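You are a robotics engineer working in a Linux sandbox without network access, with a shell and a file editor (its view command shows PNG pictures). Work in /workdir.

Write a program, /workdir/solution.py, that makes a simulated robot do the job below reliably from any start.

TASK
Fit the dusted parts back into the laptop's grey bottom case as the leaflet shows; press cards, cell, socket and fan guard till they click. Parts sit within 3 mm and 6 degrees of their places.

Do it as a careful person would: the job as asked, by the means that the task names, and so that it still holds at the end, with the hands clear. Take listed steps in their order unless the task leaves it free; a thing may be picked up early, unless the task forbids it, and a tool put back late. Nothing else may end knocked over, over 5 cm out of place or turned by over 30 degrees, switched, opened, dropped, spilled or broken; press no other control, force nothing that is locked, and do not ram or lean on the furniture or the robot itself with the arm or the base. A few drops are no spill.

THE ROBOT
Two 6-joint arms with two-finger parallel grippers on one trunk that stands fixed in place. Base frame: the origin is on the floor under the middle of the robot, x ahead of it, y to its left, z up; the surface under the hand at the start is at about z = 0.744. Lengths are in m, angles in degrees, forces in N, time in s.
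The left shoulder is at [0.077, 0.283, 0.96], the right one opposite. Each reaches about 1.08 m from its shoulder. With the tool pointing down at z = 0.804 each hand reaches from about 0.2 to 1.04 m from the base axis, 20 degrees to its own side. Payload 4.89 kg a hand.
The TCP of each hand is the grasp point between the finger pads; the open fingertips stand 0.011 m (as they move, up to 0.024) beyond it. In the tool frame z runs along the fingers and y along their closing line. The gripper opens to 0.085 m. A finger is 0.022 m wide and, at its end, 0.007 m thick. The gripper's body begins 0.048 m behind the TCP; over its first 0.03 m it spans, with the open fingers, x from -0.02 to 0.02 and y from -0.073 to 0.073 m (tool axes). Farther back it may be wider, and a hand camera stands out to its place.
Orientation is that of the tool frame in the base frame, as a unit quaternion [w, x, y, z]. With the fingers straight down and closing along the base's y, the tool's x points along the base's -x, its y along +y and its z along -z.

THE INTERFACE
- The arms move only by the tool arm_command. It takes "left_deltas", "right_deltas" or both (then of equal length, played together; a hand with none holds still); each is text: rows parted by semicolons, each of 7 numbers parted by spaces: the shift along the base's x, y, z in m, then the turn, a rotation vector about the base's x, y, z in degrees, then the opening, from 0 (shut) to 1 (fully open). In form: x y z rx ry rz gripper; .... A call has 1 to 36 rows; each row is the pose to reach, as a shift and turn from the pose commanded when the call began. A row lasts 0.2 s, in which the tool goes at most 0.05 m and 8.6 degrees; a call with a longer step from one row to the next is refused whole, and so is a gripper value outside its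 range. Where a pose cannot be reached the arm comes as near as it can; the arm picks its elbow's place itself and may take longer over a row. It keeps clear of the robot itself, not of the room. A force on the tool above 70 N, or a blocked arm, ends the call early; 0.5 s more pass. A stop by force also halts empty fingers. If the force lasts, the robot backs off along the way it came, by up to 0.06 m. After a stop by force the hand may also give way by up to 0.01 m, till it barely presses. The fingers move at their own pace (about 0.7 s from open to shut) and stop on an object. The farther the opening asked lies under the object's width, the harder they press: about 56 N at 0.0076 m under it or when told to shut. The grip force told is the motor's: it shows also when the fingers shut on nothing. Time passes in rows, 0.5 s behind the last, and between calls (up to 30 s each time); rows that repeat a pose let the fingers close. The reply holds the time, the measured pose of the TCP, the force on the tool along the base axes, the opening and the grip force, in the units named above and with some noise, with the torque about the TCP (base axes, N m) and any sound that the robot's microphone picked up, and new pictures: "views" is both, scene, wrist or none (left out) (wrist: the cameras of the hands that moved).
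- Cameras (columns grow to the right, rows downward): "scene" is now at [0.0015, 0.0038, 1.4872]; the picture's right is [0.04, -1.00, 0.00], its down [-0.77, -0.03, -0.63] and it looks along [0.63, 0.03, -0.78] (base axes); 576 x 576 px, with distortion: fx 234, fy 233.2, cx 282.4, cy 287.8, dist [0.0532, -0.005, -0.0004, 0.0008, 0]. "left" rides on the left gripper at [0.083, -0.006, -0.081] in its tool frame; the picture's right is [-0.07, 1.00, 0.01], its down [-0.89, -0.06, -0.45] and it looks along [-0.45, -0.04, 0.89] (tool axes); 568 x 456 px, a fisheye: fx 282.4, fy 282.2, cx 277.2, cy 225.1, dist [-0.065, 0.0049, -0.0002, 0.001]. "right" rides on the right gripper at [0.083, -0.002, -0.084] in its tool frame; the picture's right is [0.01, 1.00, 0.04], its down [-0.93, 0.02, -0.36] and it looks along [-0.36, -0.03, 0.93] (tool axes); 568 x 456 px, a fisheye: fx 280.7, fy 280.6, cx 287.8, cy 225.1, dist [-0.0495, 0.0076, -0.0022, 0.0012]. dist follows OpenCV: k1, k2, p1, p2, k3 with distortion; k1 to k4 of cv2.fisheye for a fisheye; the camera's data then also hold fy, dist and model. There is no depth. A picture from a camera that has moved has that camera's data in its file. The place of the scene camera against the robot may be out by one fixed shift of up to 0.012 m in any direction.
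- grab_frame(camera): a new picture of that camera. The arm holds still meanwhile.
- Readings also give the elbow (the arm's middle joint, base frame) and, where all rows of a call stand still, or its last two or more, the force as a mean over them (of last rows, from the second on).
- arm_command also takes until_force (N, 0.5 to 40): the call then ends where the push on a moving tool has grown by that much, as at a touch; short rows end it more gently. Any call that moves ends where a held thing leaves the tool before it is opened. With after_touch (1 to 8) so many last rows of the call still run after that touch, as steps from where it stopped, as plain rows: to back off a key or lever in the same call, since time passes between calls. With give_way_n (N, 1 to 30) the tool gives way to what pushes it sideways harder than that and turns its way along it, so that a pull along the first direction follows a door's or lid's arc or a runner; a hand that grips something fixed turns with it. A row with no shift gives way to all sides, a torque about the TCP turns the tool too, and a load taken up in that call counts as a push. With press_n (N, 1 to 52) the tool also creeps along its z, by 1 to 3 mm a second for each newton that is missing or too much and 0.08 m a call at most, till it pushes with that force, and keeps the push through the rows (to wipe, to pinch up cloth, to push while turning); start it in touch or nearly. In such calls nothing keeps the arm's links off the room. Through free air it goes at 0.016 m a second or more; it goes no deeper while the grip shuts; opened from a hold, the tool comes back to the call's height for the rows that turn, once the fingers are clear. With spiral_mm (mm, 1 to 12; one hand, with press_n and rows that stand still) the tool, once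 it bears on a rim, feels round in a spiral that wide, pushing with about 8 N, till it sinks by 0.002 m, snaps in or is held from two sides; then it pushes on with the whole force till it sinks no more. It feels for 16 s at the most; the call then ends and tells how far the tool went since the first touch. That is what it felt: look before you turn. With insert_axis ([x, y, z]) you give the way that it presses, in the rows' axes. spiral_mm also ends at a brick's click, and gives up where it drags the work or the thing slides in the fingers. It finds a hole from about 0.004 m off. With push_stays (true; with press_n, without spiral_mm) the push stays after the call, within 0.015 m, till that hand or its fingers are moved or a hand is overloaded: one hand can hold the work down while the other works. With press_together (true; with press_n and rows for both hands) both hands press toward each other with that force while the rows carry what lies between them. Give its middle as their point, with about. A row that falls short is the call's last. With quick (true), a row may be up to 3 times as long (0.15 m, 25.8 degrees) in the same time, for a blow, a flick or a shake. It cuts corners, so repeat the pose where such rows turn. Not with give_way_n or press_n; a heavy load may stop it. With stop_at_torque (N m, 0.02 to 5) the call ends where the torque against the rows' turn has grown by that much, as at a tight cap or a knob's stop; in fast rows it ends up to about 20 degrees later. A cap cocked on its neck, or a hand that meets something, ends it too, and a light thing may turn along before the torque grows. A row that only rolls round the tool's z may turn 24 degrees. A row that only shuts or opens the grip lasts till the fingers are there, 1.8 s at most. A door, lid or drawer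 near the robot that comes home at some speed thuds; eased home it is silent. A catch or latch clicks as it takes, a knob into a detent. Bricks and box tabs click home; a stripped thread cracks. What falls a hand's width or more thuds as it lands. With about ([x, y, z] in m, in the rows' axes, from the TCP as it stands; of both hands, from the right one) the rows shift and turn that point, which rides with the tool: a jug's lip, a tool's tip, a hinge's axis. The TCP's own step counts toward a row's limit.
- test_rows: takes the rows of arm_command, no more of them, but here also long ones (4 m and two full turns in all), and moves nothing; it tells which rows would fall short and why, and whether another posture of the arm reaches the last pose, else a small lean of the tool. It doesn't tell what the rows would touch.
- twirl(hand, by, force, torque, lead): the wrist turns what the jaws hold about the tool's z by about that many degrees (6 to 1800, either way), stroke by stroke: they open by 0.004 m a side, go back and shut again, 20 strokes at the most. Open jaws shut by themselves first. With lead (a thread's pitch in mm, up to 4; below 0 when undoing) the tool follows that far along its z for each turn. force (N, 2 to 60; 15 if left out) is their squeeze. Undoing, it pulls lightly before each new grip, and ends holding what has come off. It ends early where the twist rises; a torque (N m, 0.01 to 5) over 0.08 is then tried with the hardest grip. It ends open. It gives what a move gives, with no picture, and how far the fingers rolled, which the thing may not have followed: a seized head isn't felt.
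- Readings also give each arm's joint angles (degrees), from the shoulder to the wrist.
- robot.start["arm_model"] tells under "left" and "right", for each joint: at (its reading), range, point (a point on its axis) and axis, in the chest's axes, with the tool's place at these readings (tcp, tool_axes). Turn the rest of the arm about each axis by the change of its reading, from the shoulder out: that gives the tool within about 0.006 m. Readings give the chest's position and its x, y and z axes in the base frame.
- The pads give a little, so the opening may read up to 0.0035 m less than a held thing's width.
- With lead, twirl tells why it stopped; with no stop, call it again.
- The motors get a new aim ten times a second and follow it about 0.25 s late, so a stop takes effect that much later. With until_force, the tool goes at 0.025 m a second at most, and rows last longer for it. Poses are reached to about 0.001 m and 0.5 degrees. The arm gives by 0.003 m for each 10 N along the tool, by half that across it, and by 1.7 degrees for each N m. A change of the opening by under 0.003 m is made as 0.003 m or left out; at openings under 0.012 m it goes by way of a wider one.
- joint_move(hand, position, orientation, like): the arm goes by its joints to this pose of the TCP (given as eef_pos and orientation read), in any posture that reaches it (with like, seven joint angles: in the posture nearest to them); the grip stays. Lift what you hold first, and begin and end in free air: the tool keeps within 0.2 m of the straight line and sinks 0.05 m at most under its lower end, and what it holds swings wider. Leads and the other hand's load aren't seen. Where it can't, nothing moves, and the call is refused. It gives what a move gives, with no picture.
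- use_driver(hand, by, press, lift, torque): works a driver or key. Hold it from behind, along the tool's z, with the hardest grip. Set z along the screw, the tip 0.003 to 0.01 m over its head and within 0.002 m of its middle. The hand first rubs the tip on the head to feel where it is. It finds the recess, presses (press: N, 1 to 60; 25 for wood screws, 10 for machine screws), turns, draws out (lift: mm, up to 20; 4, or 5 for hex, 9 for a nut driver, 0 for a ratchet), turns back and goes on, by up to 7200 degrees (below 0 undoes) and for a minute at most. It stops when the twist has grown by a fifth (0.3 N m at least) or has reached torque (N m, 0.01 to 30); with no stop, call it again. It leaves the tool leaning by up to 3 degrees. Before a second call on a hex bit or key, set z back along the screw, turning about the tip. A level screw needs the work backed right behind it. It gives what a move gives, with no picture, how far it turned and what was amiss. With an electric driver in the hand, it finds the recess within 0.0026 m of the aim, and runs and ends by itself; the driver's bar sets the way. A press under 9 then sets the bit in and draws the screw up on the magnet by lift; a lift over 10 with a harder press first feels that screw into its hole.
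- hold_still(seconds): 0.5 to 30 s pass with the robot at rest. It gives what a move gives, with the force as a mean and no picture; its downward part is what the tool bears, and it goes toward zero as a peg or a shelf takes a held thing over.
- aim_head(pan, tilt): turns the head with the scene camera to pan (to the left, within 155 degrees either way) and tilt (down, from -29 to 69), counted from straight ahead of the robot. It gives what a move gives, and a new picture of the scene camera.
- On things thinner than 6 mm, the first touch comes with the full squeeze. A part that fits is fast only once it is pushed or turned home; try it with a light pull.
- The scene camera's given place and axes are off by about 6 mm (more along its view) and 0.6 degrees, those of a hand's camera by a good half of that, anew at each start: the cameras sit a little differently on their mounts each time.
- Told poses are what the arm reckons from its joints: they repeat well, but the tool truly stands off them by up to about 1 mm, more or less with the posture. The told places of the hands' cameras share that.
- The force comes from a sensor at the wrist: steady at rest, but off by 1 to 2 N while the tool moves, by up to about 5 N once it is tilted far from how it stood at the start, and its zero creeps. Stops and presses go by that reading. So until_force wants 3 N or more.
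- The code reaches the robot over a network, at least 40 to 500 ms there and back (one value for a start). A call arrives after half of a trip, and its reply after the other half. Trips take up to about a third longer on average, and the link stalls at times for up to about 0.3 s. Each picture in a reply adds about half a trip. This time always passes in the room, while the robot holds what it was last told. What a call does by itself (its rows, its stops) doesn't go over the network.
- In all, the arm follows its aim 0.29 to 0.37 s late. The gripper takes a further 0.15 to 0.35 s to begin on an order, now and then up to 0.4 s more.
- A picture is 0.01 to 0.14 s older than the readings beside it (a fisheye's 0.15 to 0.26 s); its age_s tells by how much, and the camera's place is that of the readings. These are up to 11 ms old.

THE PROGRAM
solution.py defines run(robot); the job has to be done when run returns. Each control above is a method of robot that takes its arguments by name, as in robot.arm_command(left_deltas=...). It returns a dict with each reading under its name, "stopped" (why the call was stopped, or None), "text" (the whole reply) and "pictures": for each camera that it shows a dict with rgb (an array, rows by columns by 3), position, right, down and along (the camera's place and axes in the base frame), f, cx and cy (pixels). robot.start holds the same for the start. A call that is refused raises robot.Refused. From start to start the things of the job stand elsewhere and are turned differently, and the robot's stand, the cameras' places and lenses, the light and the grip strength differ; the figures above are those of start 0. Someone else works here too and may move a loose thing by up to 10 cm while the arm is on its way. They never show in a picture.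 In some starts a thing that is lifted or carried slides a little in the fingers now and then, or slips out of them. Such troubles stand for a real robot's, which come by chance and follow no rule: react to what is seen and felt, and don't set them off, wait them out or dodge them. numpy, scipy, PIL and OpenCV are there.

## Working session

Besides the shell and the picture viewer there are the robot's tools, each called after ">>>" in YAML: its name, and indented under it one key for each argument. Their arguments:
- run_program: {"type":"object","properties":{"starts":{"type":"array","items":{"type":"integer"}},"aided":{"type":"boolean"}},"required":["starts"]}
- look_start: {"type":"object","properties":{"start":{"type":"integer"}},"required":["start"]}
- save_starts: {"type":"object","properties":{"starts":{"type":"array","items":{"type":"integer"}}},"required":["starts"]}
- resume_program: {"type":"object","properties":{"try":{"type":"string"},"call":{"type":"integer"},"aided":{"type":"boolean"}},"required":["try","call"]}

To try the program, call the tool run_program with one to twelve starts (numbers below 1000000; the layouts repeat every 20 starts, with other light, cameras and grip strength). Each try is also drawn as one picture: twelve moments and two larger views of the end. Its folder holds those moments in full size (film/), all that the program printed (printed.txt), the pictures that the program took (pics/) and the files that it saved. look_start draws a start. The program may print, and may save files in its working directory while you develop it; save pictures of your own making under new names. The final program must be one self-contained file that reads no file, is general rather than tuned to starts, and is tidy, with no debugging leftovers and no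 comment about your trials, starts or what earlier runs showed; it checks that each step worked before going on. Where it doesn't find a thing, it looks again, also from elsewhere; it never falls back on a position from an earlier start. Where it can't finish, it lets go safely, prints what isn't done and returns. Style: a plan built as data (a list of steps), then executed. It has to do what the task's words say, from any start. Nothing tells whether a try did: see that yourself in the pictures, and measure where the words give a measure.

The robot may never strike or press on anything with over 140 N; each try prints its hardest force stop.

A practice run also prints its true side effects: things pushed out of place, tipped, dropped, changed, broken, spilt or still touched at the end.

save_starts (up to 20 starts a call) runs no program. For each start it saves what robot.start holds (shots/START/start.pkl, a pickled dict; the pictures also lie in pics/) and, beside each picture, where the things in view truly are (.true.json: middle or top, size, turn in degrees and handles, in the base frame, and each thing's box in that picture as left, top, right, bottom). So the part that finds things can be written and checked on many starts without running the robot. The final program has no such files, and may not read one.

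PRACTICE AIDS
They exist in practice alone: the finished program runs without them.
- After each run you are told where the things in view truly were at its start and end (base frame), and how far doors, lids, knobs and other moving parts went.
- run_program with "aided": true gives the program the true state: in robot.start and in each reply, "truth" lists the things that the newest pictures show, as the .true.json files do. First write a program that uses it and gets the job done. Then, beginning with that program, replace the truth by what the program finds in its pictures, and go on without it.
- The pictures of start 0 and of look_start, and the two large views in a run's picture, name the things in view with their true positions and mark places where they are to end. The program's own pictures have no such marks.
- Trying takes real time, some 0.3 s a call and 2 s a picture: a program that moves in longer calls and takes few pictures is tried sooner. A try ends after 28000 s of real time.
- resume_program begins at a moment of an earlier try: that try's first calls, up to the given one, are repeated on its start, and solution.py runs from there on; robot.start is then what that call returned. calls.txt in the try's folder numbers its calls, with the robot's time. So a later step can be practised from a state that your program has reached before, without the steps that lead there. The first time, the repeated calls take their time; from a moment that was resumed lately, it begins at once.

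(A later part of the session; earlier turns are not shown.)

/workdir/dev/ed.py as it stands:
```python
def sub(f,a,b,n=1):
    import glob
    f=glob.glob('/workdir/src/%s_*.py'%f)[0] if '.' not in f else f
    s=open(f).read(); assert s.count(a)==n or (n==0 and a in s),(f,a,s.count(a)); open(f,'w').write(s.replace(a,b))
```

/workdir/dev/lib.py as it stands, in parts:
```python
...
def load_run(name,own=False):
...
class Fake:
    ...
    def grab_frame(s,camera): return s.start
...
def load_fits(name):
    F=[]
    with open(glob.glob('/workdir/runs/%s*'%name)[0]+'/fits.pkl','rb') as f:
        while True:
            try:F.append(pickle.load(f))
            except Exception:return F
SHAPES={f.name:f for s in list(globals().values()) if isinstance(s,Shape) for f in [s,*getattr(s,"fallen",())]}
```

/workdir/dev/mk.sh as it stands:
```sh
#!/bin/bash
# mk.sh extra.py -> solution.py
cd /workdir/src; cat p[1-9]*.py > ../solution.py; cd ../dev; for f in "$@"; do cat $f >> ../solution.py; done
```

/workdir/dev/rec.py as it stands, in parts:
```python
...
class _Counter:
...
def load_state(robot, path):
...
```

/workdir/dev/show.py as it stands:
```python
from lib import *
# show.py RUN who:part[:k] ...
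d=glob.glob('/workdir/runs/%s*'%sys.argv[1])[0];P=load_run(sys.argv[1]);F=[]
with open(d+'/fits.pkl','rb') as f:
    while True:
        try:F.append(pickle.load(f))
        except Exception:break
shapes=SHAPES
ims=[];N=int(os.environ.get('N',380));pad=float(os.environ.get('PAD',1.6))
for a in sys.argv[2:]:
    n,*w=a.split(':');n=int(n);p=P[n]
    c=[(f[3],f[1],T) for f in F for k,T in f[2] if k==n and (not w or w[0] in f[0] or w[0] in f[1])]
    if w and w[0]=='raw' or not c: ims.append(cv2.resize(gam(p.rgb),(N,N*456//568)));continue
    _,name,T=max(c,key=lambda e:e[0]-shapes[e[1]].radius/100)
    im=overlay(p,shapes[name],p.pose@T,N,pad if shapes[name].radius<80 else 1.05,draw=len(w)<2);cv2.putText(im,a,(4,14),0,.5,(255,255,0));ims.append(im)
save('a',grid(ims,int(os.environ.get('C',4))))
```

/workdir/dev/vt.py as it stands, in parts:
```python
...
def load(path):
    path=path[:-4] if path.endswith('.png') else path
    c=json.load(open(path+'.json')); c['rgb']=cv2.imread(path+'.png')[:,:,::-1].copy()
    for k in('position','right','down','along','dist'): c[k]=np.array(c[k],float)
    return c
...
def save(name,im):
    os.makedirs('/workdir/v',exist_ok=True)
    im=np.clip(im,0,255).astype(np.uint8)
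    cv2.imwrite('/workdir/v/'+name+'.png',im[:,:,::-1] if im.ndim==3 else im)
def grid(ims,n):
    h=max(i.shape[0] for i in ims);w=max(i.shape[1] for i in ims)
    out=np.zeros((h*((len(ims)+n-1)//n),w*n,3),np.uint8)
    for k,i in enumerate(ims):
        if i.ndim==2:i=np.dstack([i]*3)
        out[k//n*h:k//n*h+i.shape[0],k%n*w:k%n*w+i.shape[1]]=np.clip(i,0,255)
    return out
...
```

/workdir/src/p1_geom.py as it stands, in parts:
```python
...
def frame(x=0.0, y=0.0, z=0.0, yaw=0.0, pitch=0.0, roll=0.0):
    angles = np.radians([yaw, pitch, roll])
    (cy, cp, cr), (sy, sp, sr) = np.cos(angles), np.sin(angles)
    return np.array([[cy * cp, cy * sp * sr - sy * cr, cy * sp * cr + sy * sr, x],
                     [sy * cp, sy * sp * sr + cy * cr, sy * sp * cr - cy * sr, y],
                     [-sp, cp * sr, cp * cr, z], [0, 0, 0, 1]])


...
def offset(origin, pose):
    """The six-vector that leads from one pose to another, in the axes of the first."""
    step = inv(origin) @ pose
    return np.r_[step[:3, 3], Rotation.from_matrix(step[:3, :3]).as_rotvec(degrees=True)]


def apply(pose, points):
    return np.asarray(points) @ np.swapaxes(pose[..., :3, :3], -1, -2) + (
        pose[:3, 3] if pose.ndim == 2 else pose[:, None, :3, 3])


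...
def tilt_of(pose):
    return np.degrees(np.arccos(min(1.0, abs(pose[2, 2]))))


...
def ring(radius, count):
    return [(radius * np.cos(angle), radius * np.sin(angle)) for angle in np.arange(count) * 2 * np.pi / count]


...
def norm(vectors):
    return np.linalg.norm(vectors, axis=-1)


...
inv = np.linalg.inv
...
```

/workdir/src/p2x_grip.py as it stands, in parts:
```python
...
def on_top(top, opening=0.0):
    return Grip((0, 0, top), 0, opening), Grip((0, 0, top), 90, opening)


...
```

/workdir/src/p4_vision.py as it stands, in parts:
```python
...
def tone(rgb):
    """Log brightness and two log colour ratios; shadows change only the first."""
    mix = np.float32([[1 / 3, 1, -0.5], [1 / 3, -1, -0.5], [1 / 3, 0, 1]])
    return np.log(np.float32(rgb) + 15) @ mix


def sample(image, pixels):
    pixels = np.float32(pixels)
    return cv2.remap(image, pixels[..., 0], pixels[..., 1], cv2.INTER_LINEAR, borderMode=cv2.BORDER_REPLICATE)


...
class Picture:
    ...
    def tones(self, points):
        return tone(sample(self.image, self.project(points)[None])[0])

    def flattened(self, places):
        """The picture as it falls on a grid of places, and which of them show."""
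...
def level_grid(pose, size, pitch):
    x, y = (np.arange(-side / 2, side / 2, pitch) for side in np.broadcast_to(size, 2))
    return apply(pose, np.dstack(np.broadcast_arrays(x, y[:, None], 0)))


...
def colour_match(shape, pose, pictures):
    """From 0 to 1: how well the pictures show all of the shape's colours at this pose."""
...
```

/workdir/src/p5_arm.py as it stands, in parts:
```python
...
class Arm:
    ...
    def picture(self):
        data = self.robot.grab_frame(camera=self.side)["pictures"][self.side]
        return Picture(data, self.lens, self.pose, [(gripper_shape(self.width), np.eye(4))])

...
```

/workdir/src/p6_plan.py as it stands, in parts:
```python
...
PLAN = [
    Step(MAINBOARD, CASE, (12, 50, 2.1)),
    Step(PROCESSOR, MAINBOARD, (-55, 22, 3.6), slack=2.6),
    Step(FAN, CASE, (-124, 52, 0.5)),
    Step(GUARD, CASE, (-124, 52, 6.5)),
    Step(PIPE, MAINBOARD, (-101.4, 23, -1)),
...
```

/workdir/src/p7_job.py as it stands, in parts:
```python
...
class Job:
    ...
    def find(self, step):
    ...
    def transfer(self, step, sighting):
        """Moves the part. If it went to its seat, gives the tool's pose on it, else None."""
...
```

View /workdir/start0/pics/000_scene.png

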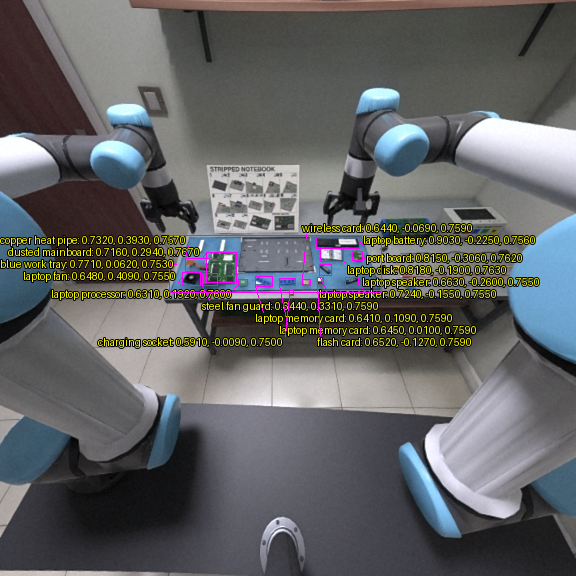

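```bash
cd /workdir/dev; cat lib.py; cat > t24.py <<'E'
from lib import *
import pickle
out=[]
for d in sorted(glob.glob('/workdir/runs/02[2-6]*')):
    run=d.split('/')[-1];P=load_run(run);seen=[]
    F=[f for f in load_fits(run) if f[0]=='measure' and f[1].startswith('cell')]
    for who,name,v,sc in sorted(F,key=lambda f:-f[3]):
        pics=[P[k] for k,T in v];pose=pics[0].pose@v[0][1];s=sc*colour_match(SHAPES[name],pose,pics)**.5
        if s<.36 or any(n==v[0][0] and norm((q-pose)[:2,3])<6 for n,q in seen): continue
        seen.append((v[0][0],pose));out.append((run,v[0][0],name,s,pose,[(p.flattened(level_grid(pose@frame(z=3),32,.4))[0]) for p in pics]))
pickle.dump(out,open('cells.pkl','wb'));print(len(out))
ims=[]
for i,(run,n,name,s,pose,f) in enumerate(out):
    im=np.uint8(np.clip(np.hstack(f),0,255)).copy();cv2.putText(im,'%d: %d t%d'%(i,s*100,tilt_of(pose)),(2,10),0,.38,(255,255,0));ims.append(im)
save('a',grid(ims,8))
E
python t24.py
```

```text
import glob,pickle,json,os,time,sys
for _f in sorted(glob.glob('/workdir/src/p*.py')): exec(compile(open(_f).read(),_f,'exec'))
from vt import save,grid,gam
np.set_printoptions(precision=2,suppress=True,linewidth=200)
def cal4():
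    out=[];L={s:Lens() for s in('left','right')}
    for k,p in enumerate(pickle.load(open('/workdir/dev/cal4.pkl','rb'))):
        T=np.eye(4);T[:3,:3]=p['R'];T[:3,3]=p['p']*1000
        q=Picture(p,L[p['side']],[(gripper_shape(85),T)]);q.side=p['side'];q.k=k;q.tool=T;out.append(q)
    return out
def overlay(pic,shape,pose,n=420,pad=1.15,centre=None,rad=None,draw=True):
    c=apply(pose,[0,0,shape.height/2] if centre is None else centre);d=unit(c-pic.eye);u=unit(np.cross(pic.pose[:3,1],d));v=np.cross(d,u);r=(rad or shape.radius)*pad
    t=np.linspace(-r,r,n);X=c+t[None,:,None]*u+t[:,None,None]*v
    uv=np.float32(pic.project(X));im=gam(cv2.remap(pic.rgb,uv[...,0],uv[...,1],cv2.INTER_CUBIC))
    among=np.flatnonzero(pic.shows(apply(pose,shape.edge_points)))
    if len(among) and draw:
        among,_,ch=shape.edges_seen(apply(inv(pose),pic.eye),among)
        def pr(P):
            q=apply(pose,P)-pic.eye;q=q/(q@d)[:,None]*norm(c-pic.eye)+pic.eye-c
            return np.int32((np.c_[q@u,q@v]+r)/(2*r)*(n-1)*16)
        for a,b,s in zip(pr(shape.edge_points[among]-shape.edge_ways[among]*.3),pr(shape.edge_points[among]+shape.edge_ways[among]*.3),norm(ch)>55):
            cv2.line(im,tuple(a),tuple(b),(255,0,255) if s else (255,0,0),1,cv2.LINE_AA,4)
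    return im
def near(P,pose,shape,d=170,n=99):
    c=apply(pose,[0,0,shape.height])
    return sorted([p for p in P if norm(p.eye-c)<d and p.shows(apply(pose,shape.edge_points)).mean()>(0.6 if shape.radius<50 else 0.15)],key=lambda p:norm(p.eye-c))[:n]
def dims(shape,pose,pics,reach=3,maxd=180,only=None):
    "per solid: outward shift of each side, z of top and bottom"
    rows=[]
    for p in pics:
        pl,st,an,am=edge_candidates(p,shape,pose,reach,())
        k=norm(apply(pose,shape.edge_points[am])-p.eye)<maxd
        rows.append((pl[k],st[k],an[k],am[k]))
    pl,st,an,am=[np.concatenate(c) for c in zip(*rows)]
    for n,s in enumerate(shape.solids):
        k=shape.edge_solid[am]==n
        if k.sum()<5 or (only and n not in only): continue
        w=shape.edge_ways[am[k]];o=np.c_[w[:,1],-w[:,0]];A=an[k];top=abs(shape.edge_points[am[k],2]-s.top)<1e-6
        out=(A[:,:2]*o).sum(1);isx=abs(o[:,0])>.7
        J=np.c_[A[:,0],A[:,1],out*isx/2,out*~isx/2,A[:,2]*~top,A[:,2]*top];x=np.zeros(6)
        for sp in np.geomspace(reach/2,.5,12):
            b=st[k]*np.exp(-.5*((pl[k]-(J@x)[:,None])/sp)**2);b0=b.max(1);b/=b.sum(1,keepdims=True)+.4
            x=np.linalg.solve((J.T*b.sum(1))@J+np.eye(6)*.3,J.T@(b*pl[k]).sum(1))
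        c=s.outline.mean(0);sz=np.ptp(s.outline,axis=0) if len(s.outline)<5 else np.full(2,2*norm((s.outline[0]+s.outline[1])/2-c))
        print('  %2d %-6s %s c %7.2f %7.2f  size %6.2f %6.2f  z %5.2f %5.2f | d'%(n,s.colour,'box ' if len(s.outline)<5 else 'disc',*(np.r_[c,sz,s.bottom,s.top]+x)),x,'n',k.sum(),'ag %.2f/%.2f'%(b0[top].mean(),b0[~top].mean() if (~top).any() else 0))
S4=dict(MAINBOARD=(855,288,766,135),PROCESSOR=(607,157,762,91),PIPE=(711,331,754,-88),FAN=(674,400,754,-163),BATTERY=(886,-295,754,88),DISK=(773,-268,758,96),SPEAKER=(668,-192,754,91),PORTS=(781,-358,762,100),GUARD=(625,292,761,-81),MEMORY=(611,77,762,101),WIRELESS=(620,-102,762,-107),FLASH=(619,-165,762,90),CELL=(610,215,762,0),SOCKET=(634,-248,754,134),CASE=(788.1,21.9,759,-88.3))
def load_run(name,own=False):
    d=glob.glob('/workdir/runs/%s*'%name)[0];out=[];L={}
    with open(d+'/pics.pkl','rb') as f:
        while True:
            try: r=pickle.load(f)
            except Exception: break
            p=Picture.__new__(Picture);p.__dict__.update(r);p.rgb=cv2.imdecode(r['png'],1);p.png=None;p.fisheye=True;p.n=len(out)
            p.lens=L.setdefault(p.side,Lens());p.lens.mount=r['mount'];p.lens.gain=r['gain'];p.hand=p.tool;p.riders=[(gripper_shape(p.width),np.eye(4))];out.append(p)
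    return out
def mosaic(Q,pose,z,x0,x1,y0,y1,res=0.2,sig=35,gain=200):
    from mv import ticks
    xs=np.arange(x0,x1-1e-6,res)+res/2;ys=(np.arange(y0,y1-1e-6,res)+res/2)[::-1]
    X=apply(pose,np.dstack(np.broadcast_arrays(xs,ys[:,None],z)).reshape(-1,3)).reshape(len(ys),len(xs),3)
    acc=0;W=0
    for p in Q:
        c=X[5::10,5::10];m=cv2.resize(np.float32(p.shows(c.reshape(-1,3)).reshape(c.shape[:2])),X.shape[1::-1])>.99
        if not m.any(): continue
        w=m*np.exp(-(norm(X[...,:2]-p.eye[:2])/sig)**2)+1e-30
        im=np.log(np.float32(sample(p.rgb,p.project(X)))+10);im-=cv2.resize(cv2.GaussianBlur(cv2.resize(im.mean(2),None,fx=.1,fy=.1),(0,0),1/res),X.shape[1::-1])[...,None]
        acc=acc+im*w[...,None];W=W+w
    return ticks(np.clip(128+gain*acc/W[...,None],0,255).astype(np.uint8),res,((x0+x1)/2,(y0+y1)/2),step=10 if res>.15 else 5)
TN={'dusted mainboard':'MAINBOARD','laptop processor':'PROCESSOR','copper heat pipe':'PIPE','laptop fan':'FAN','laptop battery':'BATTERY','laptop disk':'DISK','laptop speaker':'SPEAKER','port board':'PORTS','steel fan guard':'GUARD','laptop memory card':'MEMORY','wireless card':'WIRELESS','flash card':'FLASH','clock cell':'CELL','charging socket':'SOCKET'}
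class Fake:
    def __init__(s,k): s.start=pickle.load(open(f'/workdir/shots/{k}/start.pkl','rb'))
    def grab_frame(s,camera): return s.start
def layout(s):
    seen={}
    for c in ['scene','left','right']:
        for t in json.load(open(f'/workdir/shots/{s}/pics/000_{c}.true.json'))['things']: seen[t['name'],tuple(t['centre'])]=t
    T=list(seen.values());by={t['name']:t for t in T}
    rel={'laptop processor':(-0.137,-0.131),'flash card':(0.185,-0.127),'wireless card':(0.122,-0.132)}
    A=np.array([complex(*v) for v in rel.values()]);B=np.array([complex(*by[k]['centre'][:2]) for k in rel])
    r=np.sum((B-B.mean())*np.conj(A-A.mean()));r/=abs(r);c=B.mean()+r*(complex(0.004,0.042)-A.mean())
    return frame(c.real*1000,c.imag*1000,by['flash card']['foot_top_z'][0]*1000-3.5,np.degrees(np.angle(r))),[(globals()[TN[t['name']]],frame(*np.array(t['centre'])*1000,t['yaw'])@frame(z=-t['size'][2]*500),t['tilt']) for t in T if t['name'] in TN]
def load_fits(name):
    F=[]
    with open(glob.glob('/workdir/runs/%s*'%name)[0]+'/fits.pkl','rb') as f:
        while True:
            try:F.append(pickle.load(f))
            except Exception:return F
SHAPES={f.name:f for s in list(globals().values()) if isinstance(s,Shape) for f in [s,*getattr(s,"fallen",())]}
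122
```

View /workdir/v/a.png

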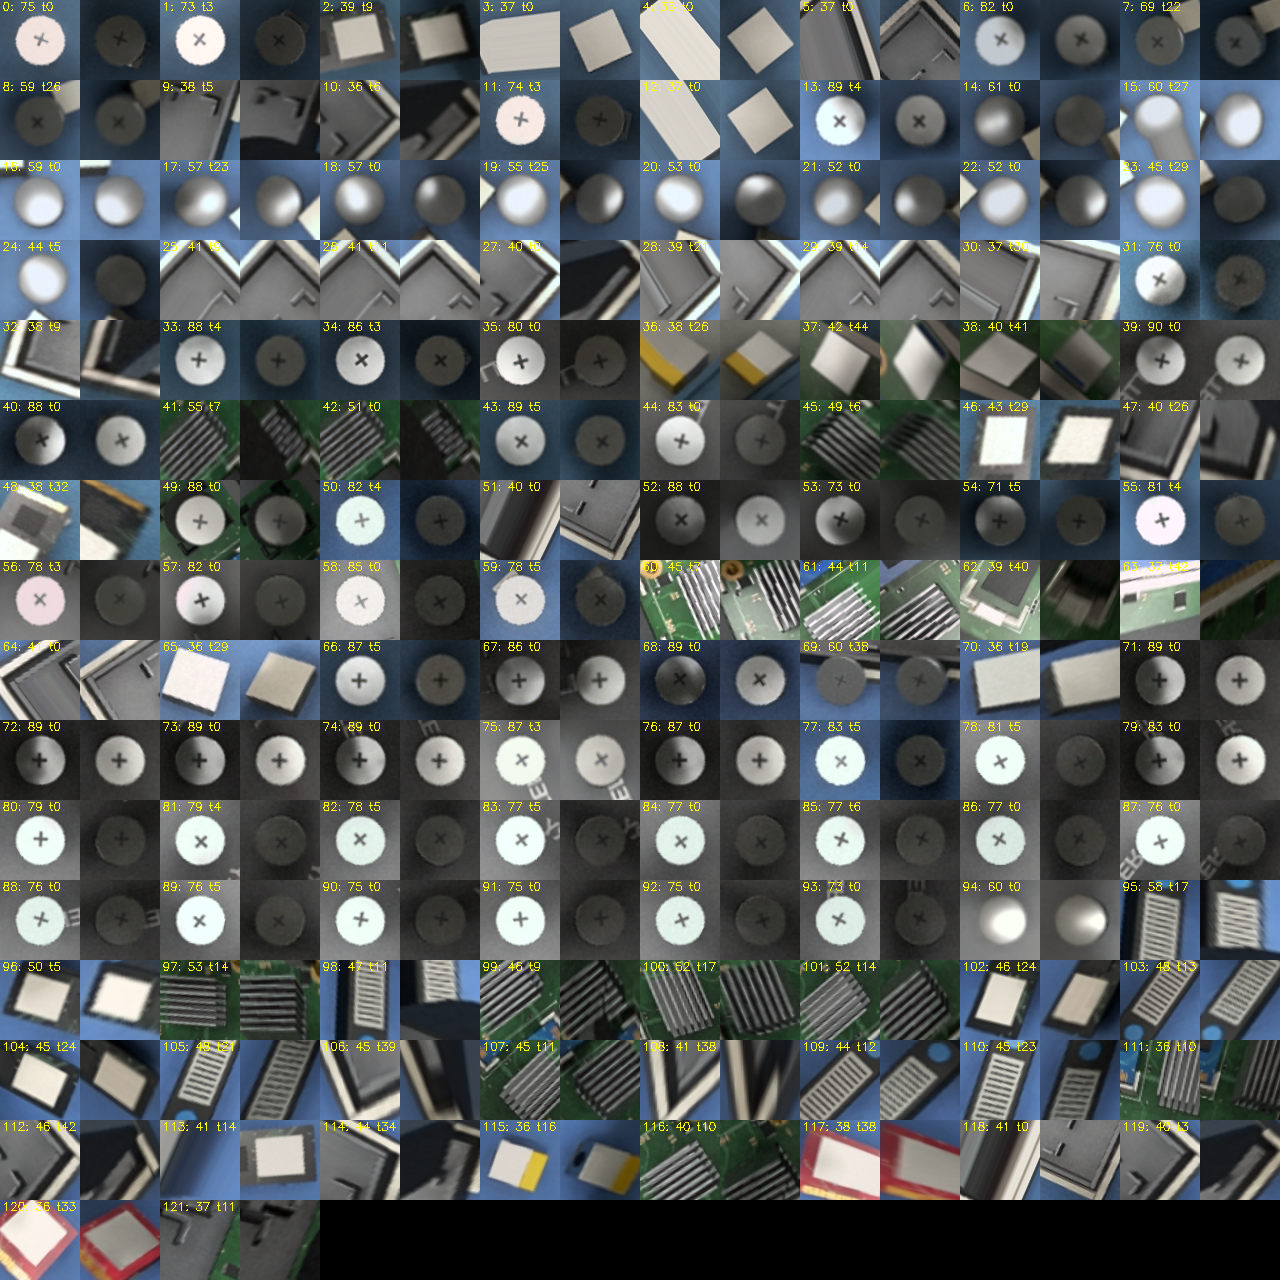

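```bash
cd /workdir/dev; cat > t25.py <<'E'
from lib import *
out=pickle.load(open('cells.pkl','rb'))
up=[0,1,6,7,8,11,13,31,33,34,35,39,40,43,44,49,50,*range(52,60),66,67,68,69,*range(71,94)];down=[*range(14,25),94]
def rg(im,r,m=(0,0),n=24): 
    return tone(sample(np.float32(im),((np.array(ring(r,n))+m+16)/.4)[None])[0])[:,0]
R={'up':[],'down':[],'no':[]}
for i,(run,n,name,s,pose,f) in enumerate(out):
    rough=[max(norm(abs(np.fft.rfft(rg(im,r,n=48)))[4:])/48 for r in (5.5,7.5)) for im in f]
    plus=[]
    for im in f:
        b=0
        for m in [(0,0)]+ring(.8,6)+ring(1.6,12):
            w=abs(np.fft.rfft(rg(im,2.2,m)));b=max(b,w[4]/max(.33,1.5*w[[2,3,5,6]].max()))
        plus.append(b)
    rnd=[]
    for im in f:
        t=tone(im);g=cv2.Scharr(t,-1,1,0)+1j*cv2.Scharr(t,-1,0,1);y,x=np.mgrid[:80,:80]*.4-16;z=x+1j*y;k=(abs(z)>8)&(abs(z)<11.5)
        G=(g**2).sum(2)[k]*np.conj(z[k]/abs(z[k]))**2;W=(abs(g)**2).sum(2)[k];rnd.append((G.real/np.sqrt(W+1e-6)).sum()/np.sqrt(W).sum())
    R['up' if i in up else 'down' if i in down else 'no'].append((i,round(s*100),int(min(rough)*1000),int(max(rough)*1000),int(10*min(plus)),int(10*max(plus)),int(100*min(rnd)),int(100*max(rnd))))
for k,v in R.items():
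    v=np.array(v);print(k)
    for c,nm in enumerate(['i','s','minrough','maxrough','minplus','maxplus','minrnd','maxrnd']):
        if c: o=np.argsort(v[:,c]);print('  ',nm,[f'{a[c]}#{a[0]}' for a in v[o[:4]]],[f'{a[c]}#{a[0]}' for a in v[o[-4:]]])
E
python t25.py | tr -d "',"
```

```text
up
   s [59#8 61#69 70#7 71#54] [90#13 90#72 90#71 91#39]
   minrough [1#0 1#1 1#56 1#75] [10#71 11#57 14#67 16#31]
   maxrough [2#75 8#1 8#56 9#8] [42#68 46#74 49#72 49#79]
   minplus [9#7 12#0 12#72 12#74] [23#55 23#81 23#88 26#84]
   maxplus [15#73 15#54 15#89 16#71] [53#40 53#80 65#33 66#34]
   minrnd [53#87 57#88 59#93 61#69] [90#43 90#66 90#13 93#6]
   maxrnd [71#69 78#7 83#59 83#93] [95#66 95#55 95#13 95#43]
down
   s [45#24 46#23 52#21 52#22] [59#16 61#14 61#15 61#94]
   minrough [5#19 7#20 7#23 9#21] [14#94 16#18 16#14 16#17]
   maxrough [9#23 12#21 15#24 15#16] [21#19 23#14 26#22 47#18]
   minplus [0#15 0#21 0#19 0#18] [1#17 1#20 1#16 2#14]
   maxplus [0#19 1#15 1#20 1#16] [2#18 2#17 3#23 3#24]
   minrnd [80#19 80#22 81#17 81#15] [85#23 86#18 88#24 91#16]
   maxrnd [82#21 83#14 83#22 86#94] [92#15 93#16 94#24 97#23]
no
   s [36#4 36#10 36#120 37#12] [53#97 53#100 55#41 59#95]
   minrough [2#4 2#12 3#3 3#65] [177#106 179#116 227#97 264#99]
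   maxrough [3#3 3#4 3#12 3#70] [245#100 247#116 268#99 268#101]
   minplus [0#2 0#28 0#37 0#117] [17#42 18#105 20#109 24#61]
   maxplus [0#117 0#96 1#2 1#3] [23#111 23#105 26#61 35#107]
   minrnd [-6#108 1#99 2#107 3#113] [70#12 71#4 71#70 72#65]
   maxrnd [-5#108 8#107 9#99 10#60] [73#46 73#65 74#12 74#4]
```

```bash
cd /workdir/dev; cat > t25.py <<'E'
from lib import *
out=pickle.load(open('cells.pkl','rb'))
up=[0,1,6,7,8,11,13,31,33,34,35,39,40,43,44,49,50,*range(52,60),66,67,68,69,*range(71,94)];down=[*range(14,25),94]
def rg(im,r,m=(0,0),n=24): 
    return tone(sample(np.float32(im),((np.array(ring(r,n))+m+16)/.4)[None])[0])
R={'up':[],'down':[],'no':[],'no+':[]}
for i,(run,n,name,s,pose,f) in enumerate(out):
    plus=[]
    for im in f:
        b=0
        for m in [(0,0)]+ring(.8,6)+ring(1.6,12):
            w=abs(np.fft.rfft(rg(im,2.2,m)[:,0]));b=max(b,w[4]/max(.33,1.5*w[[2,3,5,6]].max()))
        plus.append(b)
    rnd=[]
    for im in f:
        r=np.array([rg(im,r,n=64) for r in range(8,13)]);rnd.append(norm(np.diff(r,axis=0)).mean()/norm(np.diff(r,axis=1)).mean())
    R['up' if i in up else 'down' if i in down else 'no+' if max(plus)>1 else 'no'].append((round(10*max(rnd)),i))
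for k,v in R.items():
    v=sorted(v);print(k,len(v),v[:6] if k[0]!='n' else v[-8:])
E
python t25.py | tr -d "',"
```

```text
up 52 [(28 69) (38 7) (43 8) (46 59) (49 58) (53 88)]
down 12 [(40 21) (41 14) (45 22) (48 17) (51 94) (54 18)]
no 38 [(25 96) (26 12) (26 70) (27 65) (28 37) (28 38) (28 120) (29 46)]
no+ 20 [(15 116) (16 42) (19 103) (19 109) (20 27) (20 110) (21 95) (21 105)]
```

```bash
cd /workdir/dev; python - <<'E'
from ed import sub
sub('p3','''def shows_plus(pose, pictures):''','''def roundness(pose, pictures):
    """How much faster the colour changes across the cell's rim than along it."""
    points = apply(pose, np.insert(np.vstack([ring(radius, 64) for radius in range(8, 13)]), 2, 3, 1))
    rims = [picture.tones(points).reshape(-1, 64, 3) for picture in pictures]
    return max(norm(np.diff(rim, axis=0)).mean() / (norm(np.diff(rim, axis=1)).mean() + 1e-4) for rim in rims)


def shows_plus(pose, pictures):''')
sub('p3','''press=on_top(3), least=0.38, test=shows_plus,
''','''press=on_top(3), least=0.4,
    test=lambda *view: roundness(*view) > 2.4 and shows_plus(*view),
''')
sub('p3','''roll=114, least=0.44,
                 test=lambda pose, pictures: not shows_plus(pose, pictures))])''','''roll=114, least=0.38,
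                 test=lambda *view: roundness(*view) > 3.3 and not shows_plus(*view))])''')
sub('p2x','(2.9, 1.2)','(2.5, 1.2)')
sub('p6','''        off, hull = offset(seat, pose), self.part.hull
        high = (apply(inv(seat) @ pose, hull) - hull)[:, 2].max()
        return max(norm(off[:2]) / 2.2, abs(off[5]) * (self.part.folds < 8) / 4.5, high / self.slack) < leeway
''','''        off, hull = offset(seat, pose), self.part.hull
        high = (apply(inv(seat) @ pose, hull) - hull)[:, 2].max()
        askew = abs(off[5]) * (self.part.folds < 8) / np.clip(110 / self.part.radius, 2.5, 4.5)
        return max(norm(off[:2]) / 2.2, askew, high / self.slack) < leeway
''')
E
cat > t26.py <<'E'
from lib import *
out=pickle.load(open('cells.pkl','rb'));last=None
up=[0,1,6,7,8,11,13,31,33,34,35,39,40,43,44,49,50,*range(52,60),66,67,68,69,*range(71,94)];down=[*range(14,25),94];R={}
for i,(run,n,name,s,pose,f) in enumerate(out):
    if run!=last: P=load_run(run);last=run
    R.setdefault(('up' if i in up else 'down' if i in down else 'no',shows_plus(pose,P[n:n+2])),[]).append(round(10*roundness(pose,P[n:n+2])))
for k,v in R.items(): print(k,len(v),sorted(v)[:4],sorted(v)[-4:])
E
python t26.py
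cat > x.py <<'E'
def run(robot):
    job=load_state(_Counter(robot),'/workdir/runs/025_start10/state_6.pkl');job.robot.n=363;step=PLAN[7]
    def tell(tag):
        r=robot.grab_frame(camera=job.arm.side);t=r.get('truth');t=t['things'] if isinstance(t,dict) else t
        c=[x for x in t if 'cell' in x['name']]
        print(tag,round(c[0]['tilt']) if c else '-',end=' ')
    sd,lg=job.set_down,job.let_go
    def set_down(): tell('air');sd();tell('down')
    def let_go(): lg();tell('free')
    job.set_down,job.let_go=set_down,let_go
    for n in range(8):
        s=job.find(step)
        if s is None: print('lost');break
        print(s.part.name,end='; ');s.part=copy.copy(s.part);s.part.roll=114
        try: job.transfer(step,s)
        except Trouble as t: print(t);sd();lg()
        print()
E
./mk.sh rec.py x.py
```

```text
('up', True) 52 [29, 40, 45, 53] [124, 125, 126, 127]
('no', False) 42 [10, 11, 12, 13] [28, 29, 29, 30]
('down', False) 12 [41, 42, 46, 48] [63, 68, 75, 103]
('no', True) 16 [12, 12, 12, 13] [19, 20, 21, 22]
```

>>> resume_program:
  try: "025_start10"
  call: 363
  aided: true

```text
start 10: the program ran to its end; ended at 938 s after 146 calls; force stops 0; side effects: none; picture: runs/027_start10/film.png
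truly, at the start (base frame, m): dusted mainboard middle [0.775, 0.26, 0.762], turned -145.0 degrees; laptop processor middle [0.61, 0.052, 0.751], turned -109.0 degrees; copper heat pipe middle [0.71, 0.232, 0.748], turned -97.0 degrees; laptop fan middle [0.622, 0.286, 0.746], turned -20.0 degrees; laptop battery middle [0.871, -0.36, 0.747], turned 93.0 degrees; laptop disk middle [0.752, -0.34, 0.754], turned 66.0 degrees; laptop speaker middle [0.671, -0.311, 0.746], turned -70.0 degrees; laptop speaker middle [0.634, -0.458, 0.746], turned -44.0 degrees; port board middle [0.774, -0.439, 0.754], turned -107.0 degrees; steel fan guard middle [0.622, 0.195, 0.75], turned -89.0 degrees; laptop memory card middle [0.611, -0.021, 0.75], turned 86.0 degrees; laptop memory card middle [0.613, -0.124, 0.75], turned -86.0 degrees; wireless card middle [0.613, -0.205, 0.75], turned -84.0 degrees; flash card middle [0.619, -0.26, 0.75], turned 93.0 degrees; clock cell middle [0.608, 0.119, 0.75], turned -63.0 degrees; charging socket middle [0.62, -0.371, 0.747], turned -173.0 degrees
truly, at the end (base frame, m): dusted mainboard middle [0.833, -0.089, 0.755], turned -89.0 degrees; laptop processor middle [0.854, -0.034, 0.753], turned -89.0 degrees; copper heat pipe middle [0.853, 0.014, 0.754], turned -89.0 degrees; laptop fan middle [0.832, 0.046, 0.751], turned -89.0 degrees; laptop battery middle [0.871, -0.36, 0.747], turned 93.0 degrees; laptop disk middle [0.753, -0.34, 0.754], turned 66.0 degrees; laptop speaker middle [0.671, -0.311, 0.746], turned -70.0 degrees; laptop speaker middle [0.634, -0.458, 0.746], turned -44.0 degrees; port board middle [0.774, -0.439, 0.754], turned -107.0 degrees; steel fan guard middle [0.832, 0.046, 0.755], turned -89.0 degrees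; laptop memory card middle [0.809, -0.112, 0.753], turned -89.0 degrees; laptop memory card middle [0.865, -0.11, 0.753], turned -89.0 degrees; wireless card middle [0.613, -0.205, 0.75], turned -84.0 degrees; flash card middle [0.619, -0.26, 0.75], turned 93.0 degrees; clock cell middle [0.728, -0.07, 0.747], turned 74.0 degrees; charging socket middle [0.62, -0.371, 0.747], turned -173.0 degrees
cell; air 5 down 5 free 0 
cell; the fingers missed it

cell; air 114 down 114 free 0 
cell; air 115 down 115 free 0 
cell; it didn't come up

cell; air 115 down 115 free 180 
cell, upside down; air 67 down 67 free 0 
cell; air 115 down 115 free 180
```

```bash
cd /workdir/dev; python lg.py 027 | fold -w 200; grep -A14 CHOOSE ../runs/027*/log.txt | sed -n 17,30p | cut -c1-150
```

```text
== 027_start10 0 fitted 938 s
x : see#0 41/33 l w20 stand1.3 RELAY b34.7 see#4 79/72 r w20 lean 40 stand20.5 RELAY b1.4 see#8 87/75 r w20 lean 40 stand20.5 RELAY pick#10(-0.9 0.5 1.3) b1.3 b38.1 see#12 87/78 r w20 lean 40 stand20.
5 RELAY pick#14(-0.4 1.1 1.2) b1.3 b38.5 see#16 89/75 r w20 lean 44 stand12.4 RELAY see#20 88/77 r w20 lean 40 stand20.5 RELAY b1.7 b38.3 see#24 59/56 r w20 lean 40 stand20.7 RELAY pick#26(-1.1 1.0 1.
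6 r-0,-2,-0) b1.3 b38.1 see#28 87/81 r w20 lean 40 stand20.5 RELAY b1.8 b37.9
 CHOOSE r w20 lean 40 slide 0 stand20.5 RELAY
  fit pick cell pics [6, 7] moved 0.82 0.18 0.06 -0.49 0.43 -0.08 score 0.73 n 92
   mv t693 r {} z 784.7 err 0.15 -0.74 0.62 | 0.38 0.08 0.48 F [ 0.2 -0.2 -0.2] w 26.5 g 0  
   mv t695 r {'until_force': 4} z 771.5 err 0.31 0.64 1.42 | -0.12 0.09 0.03 F [ 0.1 -0.2  0.3] w 26.5 g 0 STOP 
   mv t697 r {'opening': 13} z 771.9 err -0.70 0.20 0.40 | -0.06 0.03 -0.13 F [1.1 0.8 1.5] w 13.2 g 0  
   mv t698 r {'opening': 17.2} z 771.8 err 0.00 0.10 -0.10 | 0.00 0.00 0.00 F [ 0.3  0.2 -0.3] w 17.3 g 0  
   mv t700 r {} z 788.9 err 0.00 -0.20 -0.90 | 0.00 0.00 0.00 F [ 0.7  0.2 -0.4] w 17.3 g 0  
  measure cell pics [8, 9] at [733.7 -64.7 745.7] yaw -51.1 tilt 0.0 e 0.89 c 0.96
  measure cell pics [8, 9] at [727.2 -35.8 743.4] yaw 150.6 tilt 0.0 e 0.26 c 0.98
  measure cell pics [8, 9] at [772.6 -31.7 745.8] yaw 111.1 tilt 6.4 e 0.39 c 0.75
  measure cell, upside down pics [8, 9] at [733.7 -64.7 746.4] yaw 128.4 tilt 4.5 e 0.77 c 0.97
  measure cell, upside down pics [8, 9] at [798.2 -59.  749.1] yaw 154.8 tilt 5.9 e 0.54 c 0.99
  measure cell, upside down pics [8, 9] at [772.4 -31.5 747. ] yaw 127.5 tilt 0.0 e 0.36 c 0.78
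 FIND cell at [-16. -49.  -1.] tilt 0
```

```bash
cd /workdir/dev; head -8 ../runs/027*/log.txt | cut -c1-150; PAD=2.5 N=250 python show.py 027 0 1 2 3
```

```text
  measure cell pics [0, 1] at [608.1 118.3 749.5] yaw 91.7 tilt 5.4 e 0.87 c 0.89
  measure cell pics [0, 1] at [609.6  58.3 751.4] yaw -92.6 tilt 30.2 e 0.36 c 0.89
  measure cell pics [0, 1] at [676.3  78.2 766.8] yaw -151.7 tilt 0.0 e 0.42 c 0.98
 FIND cell at [-200. -173.    3.] tilt 5
 CHOOSE l w20 lean 0 slide 0 stand1.3 RELAY
  fit pick cell pics [2, 3] moved 0.00 -0.02 -0.34 -0.42 0.10 -0.15 score 0.76 n 92
   mv t650 l {} z 786.5 err -0.12 -0.10 0.42 | -0.12 0.14 0.02 F [-0.6 -0.2 -0.5] w 25.5 g 0  
   mv t652 l {'until_force': 4} z 771.9 err 0.07 -0.30 -0.23 | 0.23 -0.54 0.12 F [-0.3 -0.7 -0.6] w 25.5 g 0  
```

View /workdir/v/a.png

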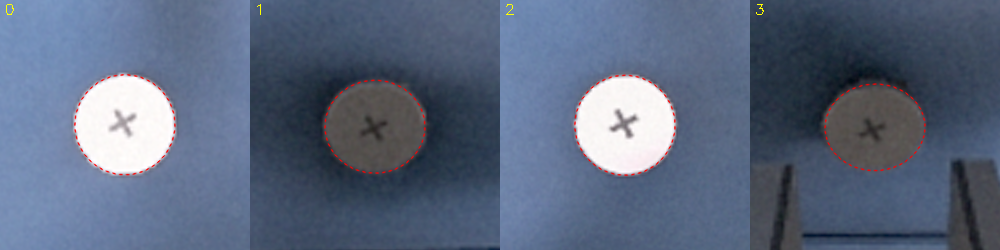

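```bash
cd /workdir/dev; ./mk.sh rec.py
```

```text
(no output)
```

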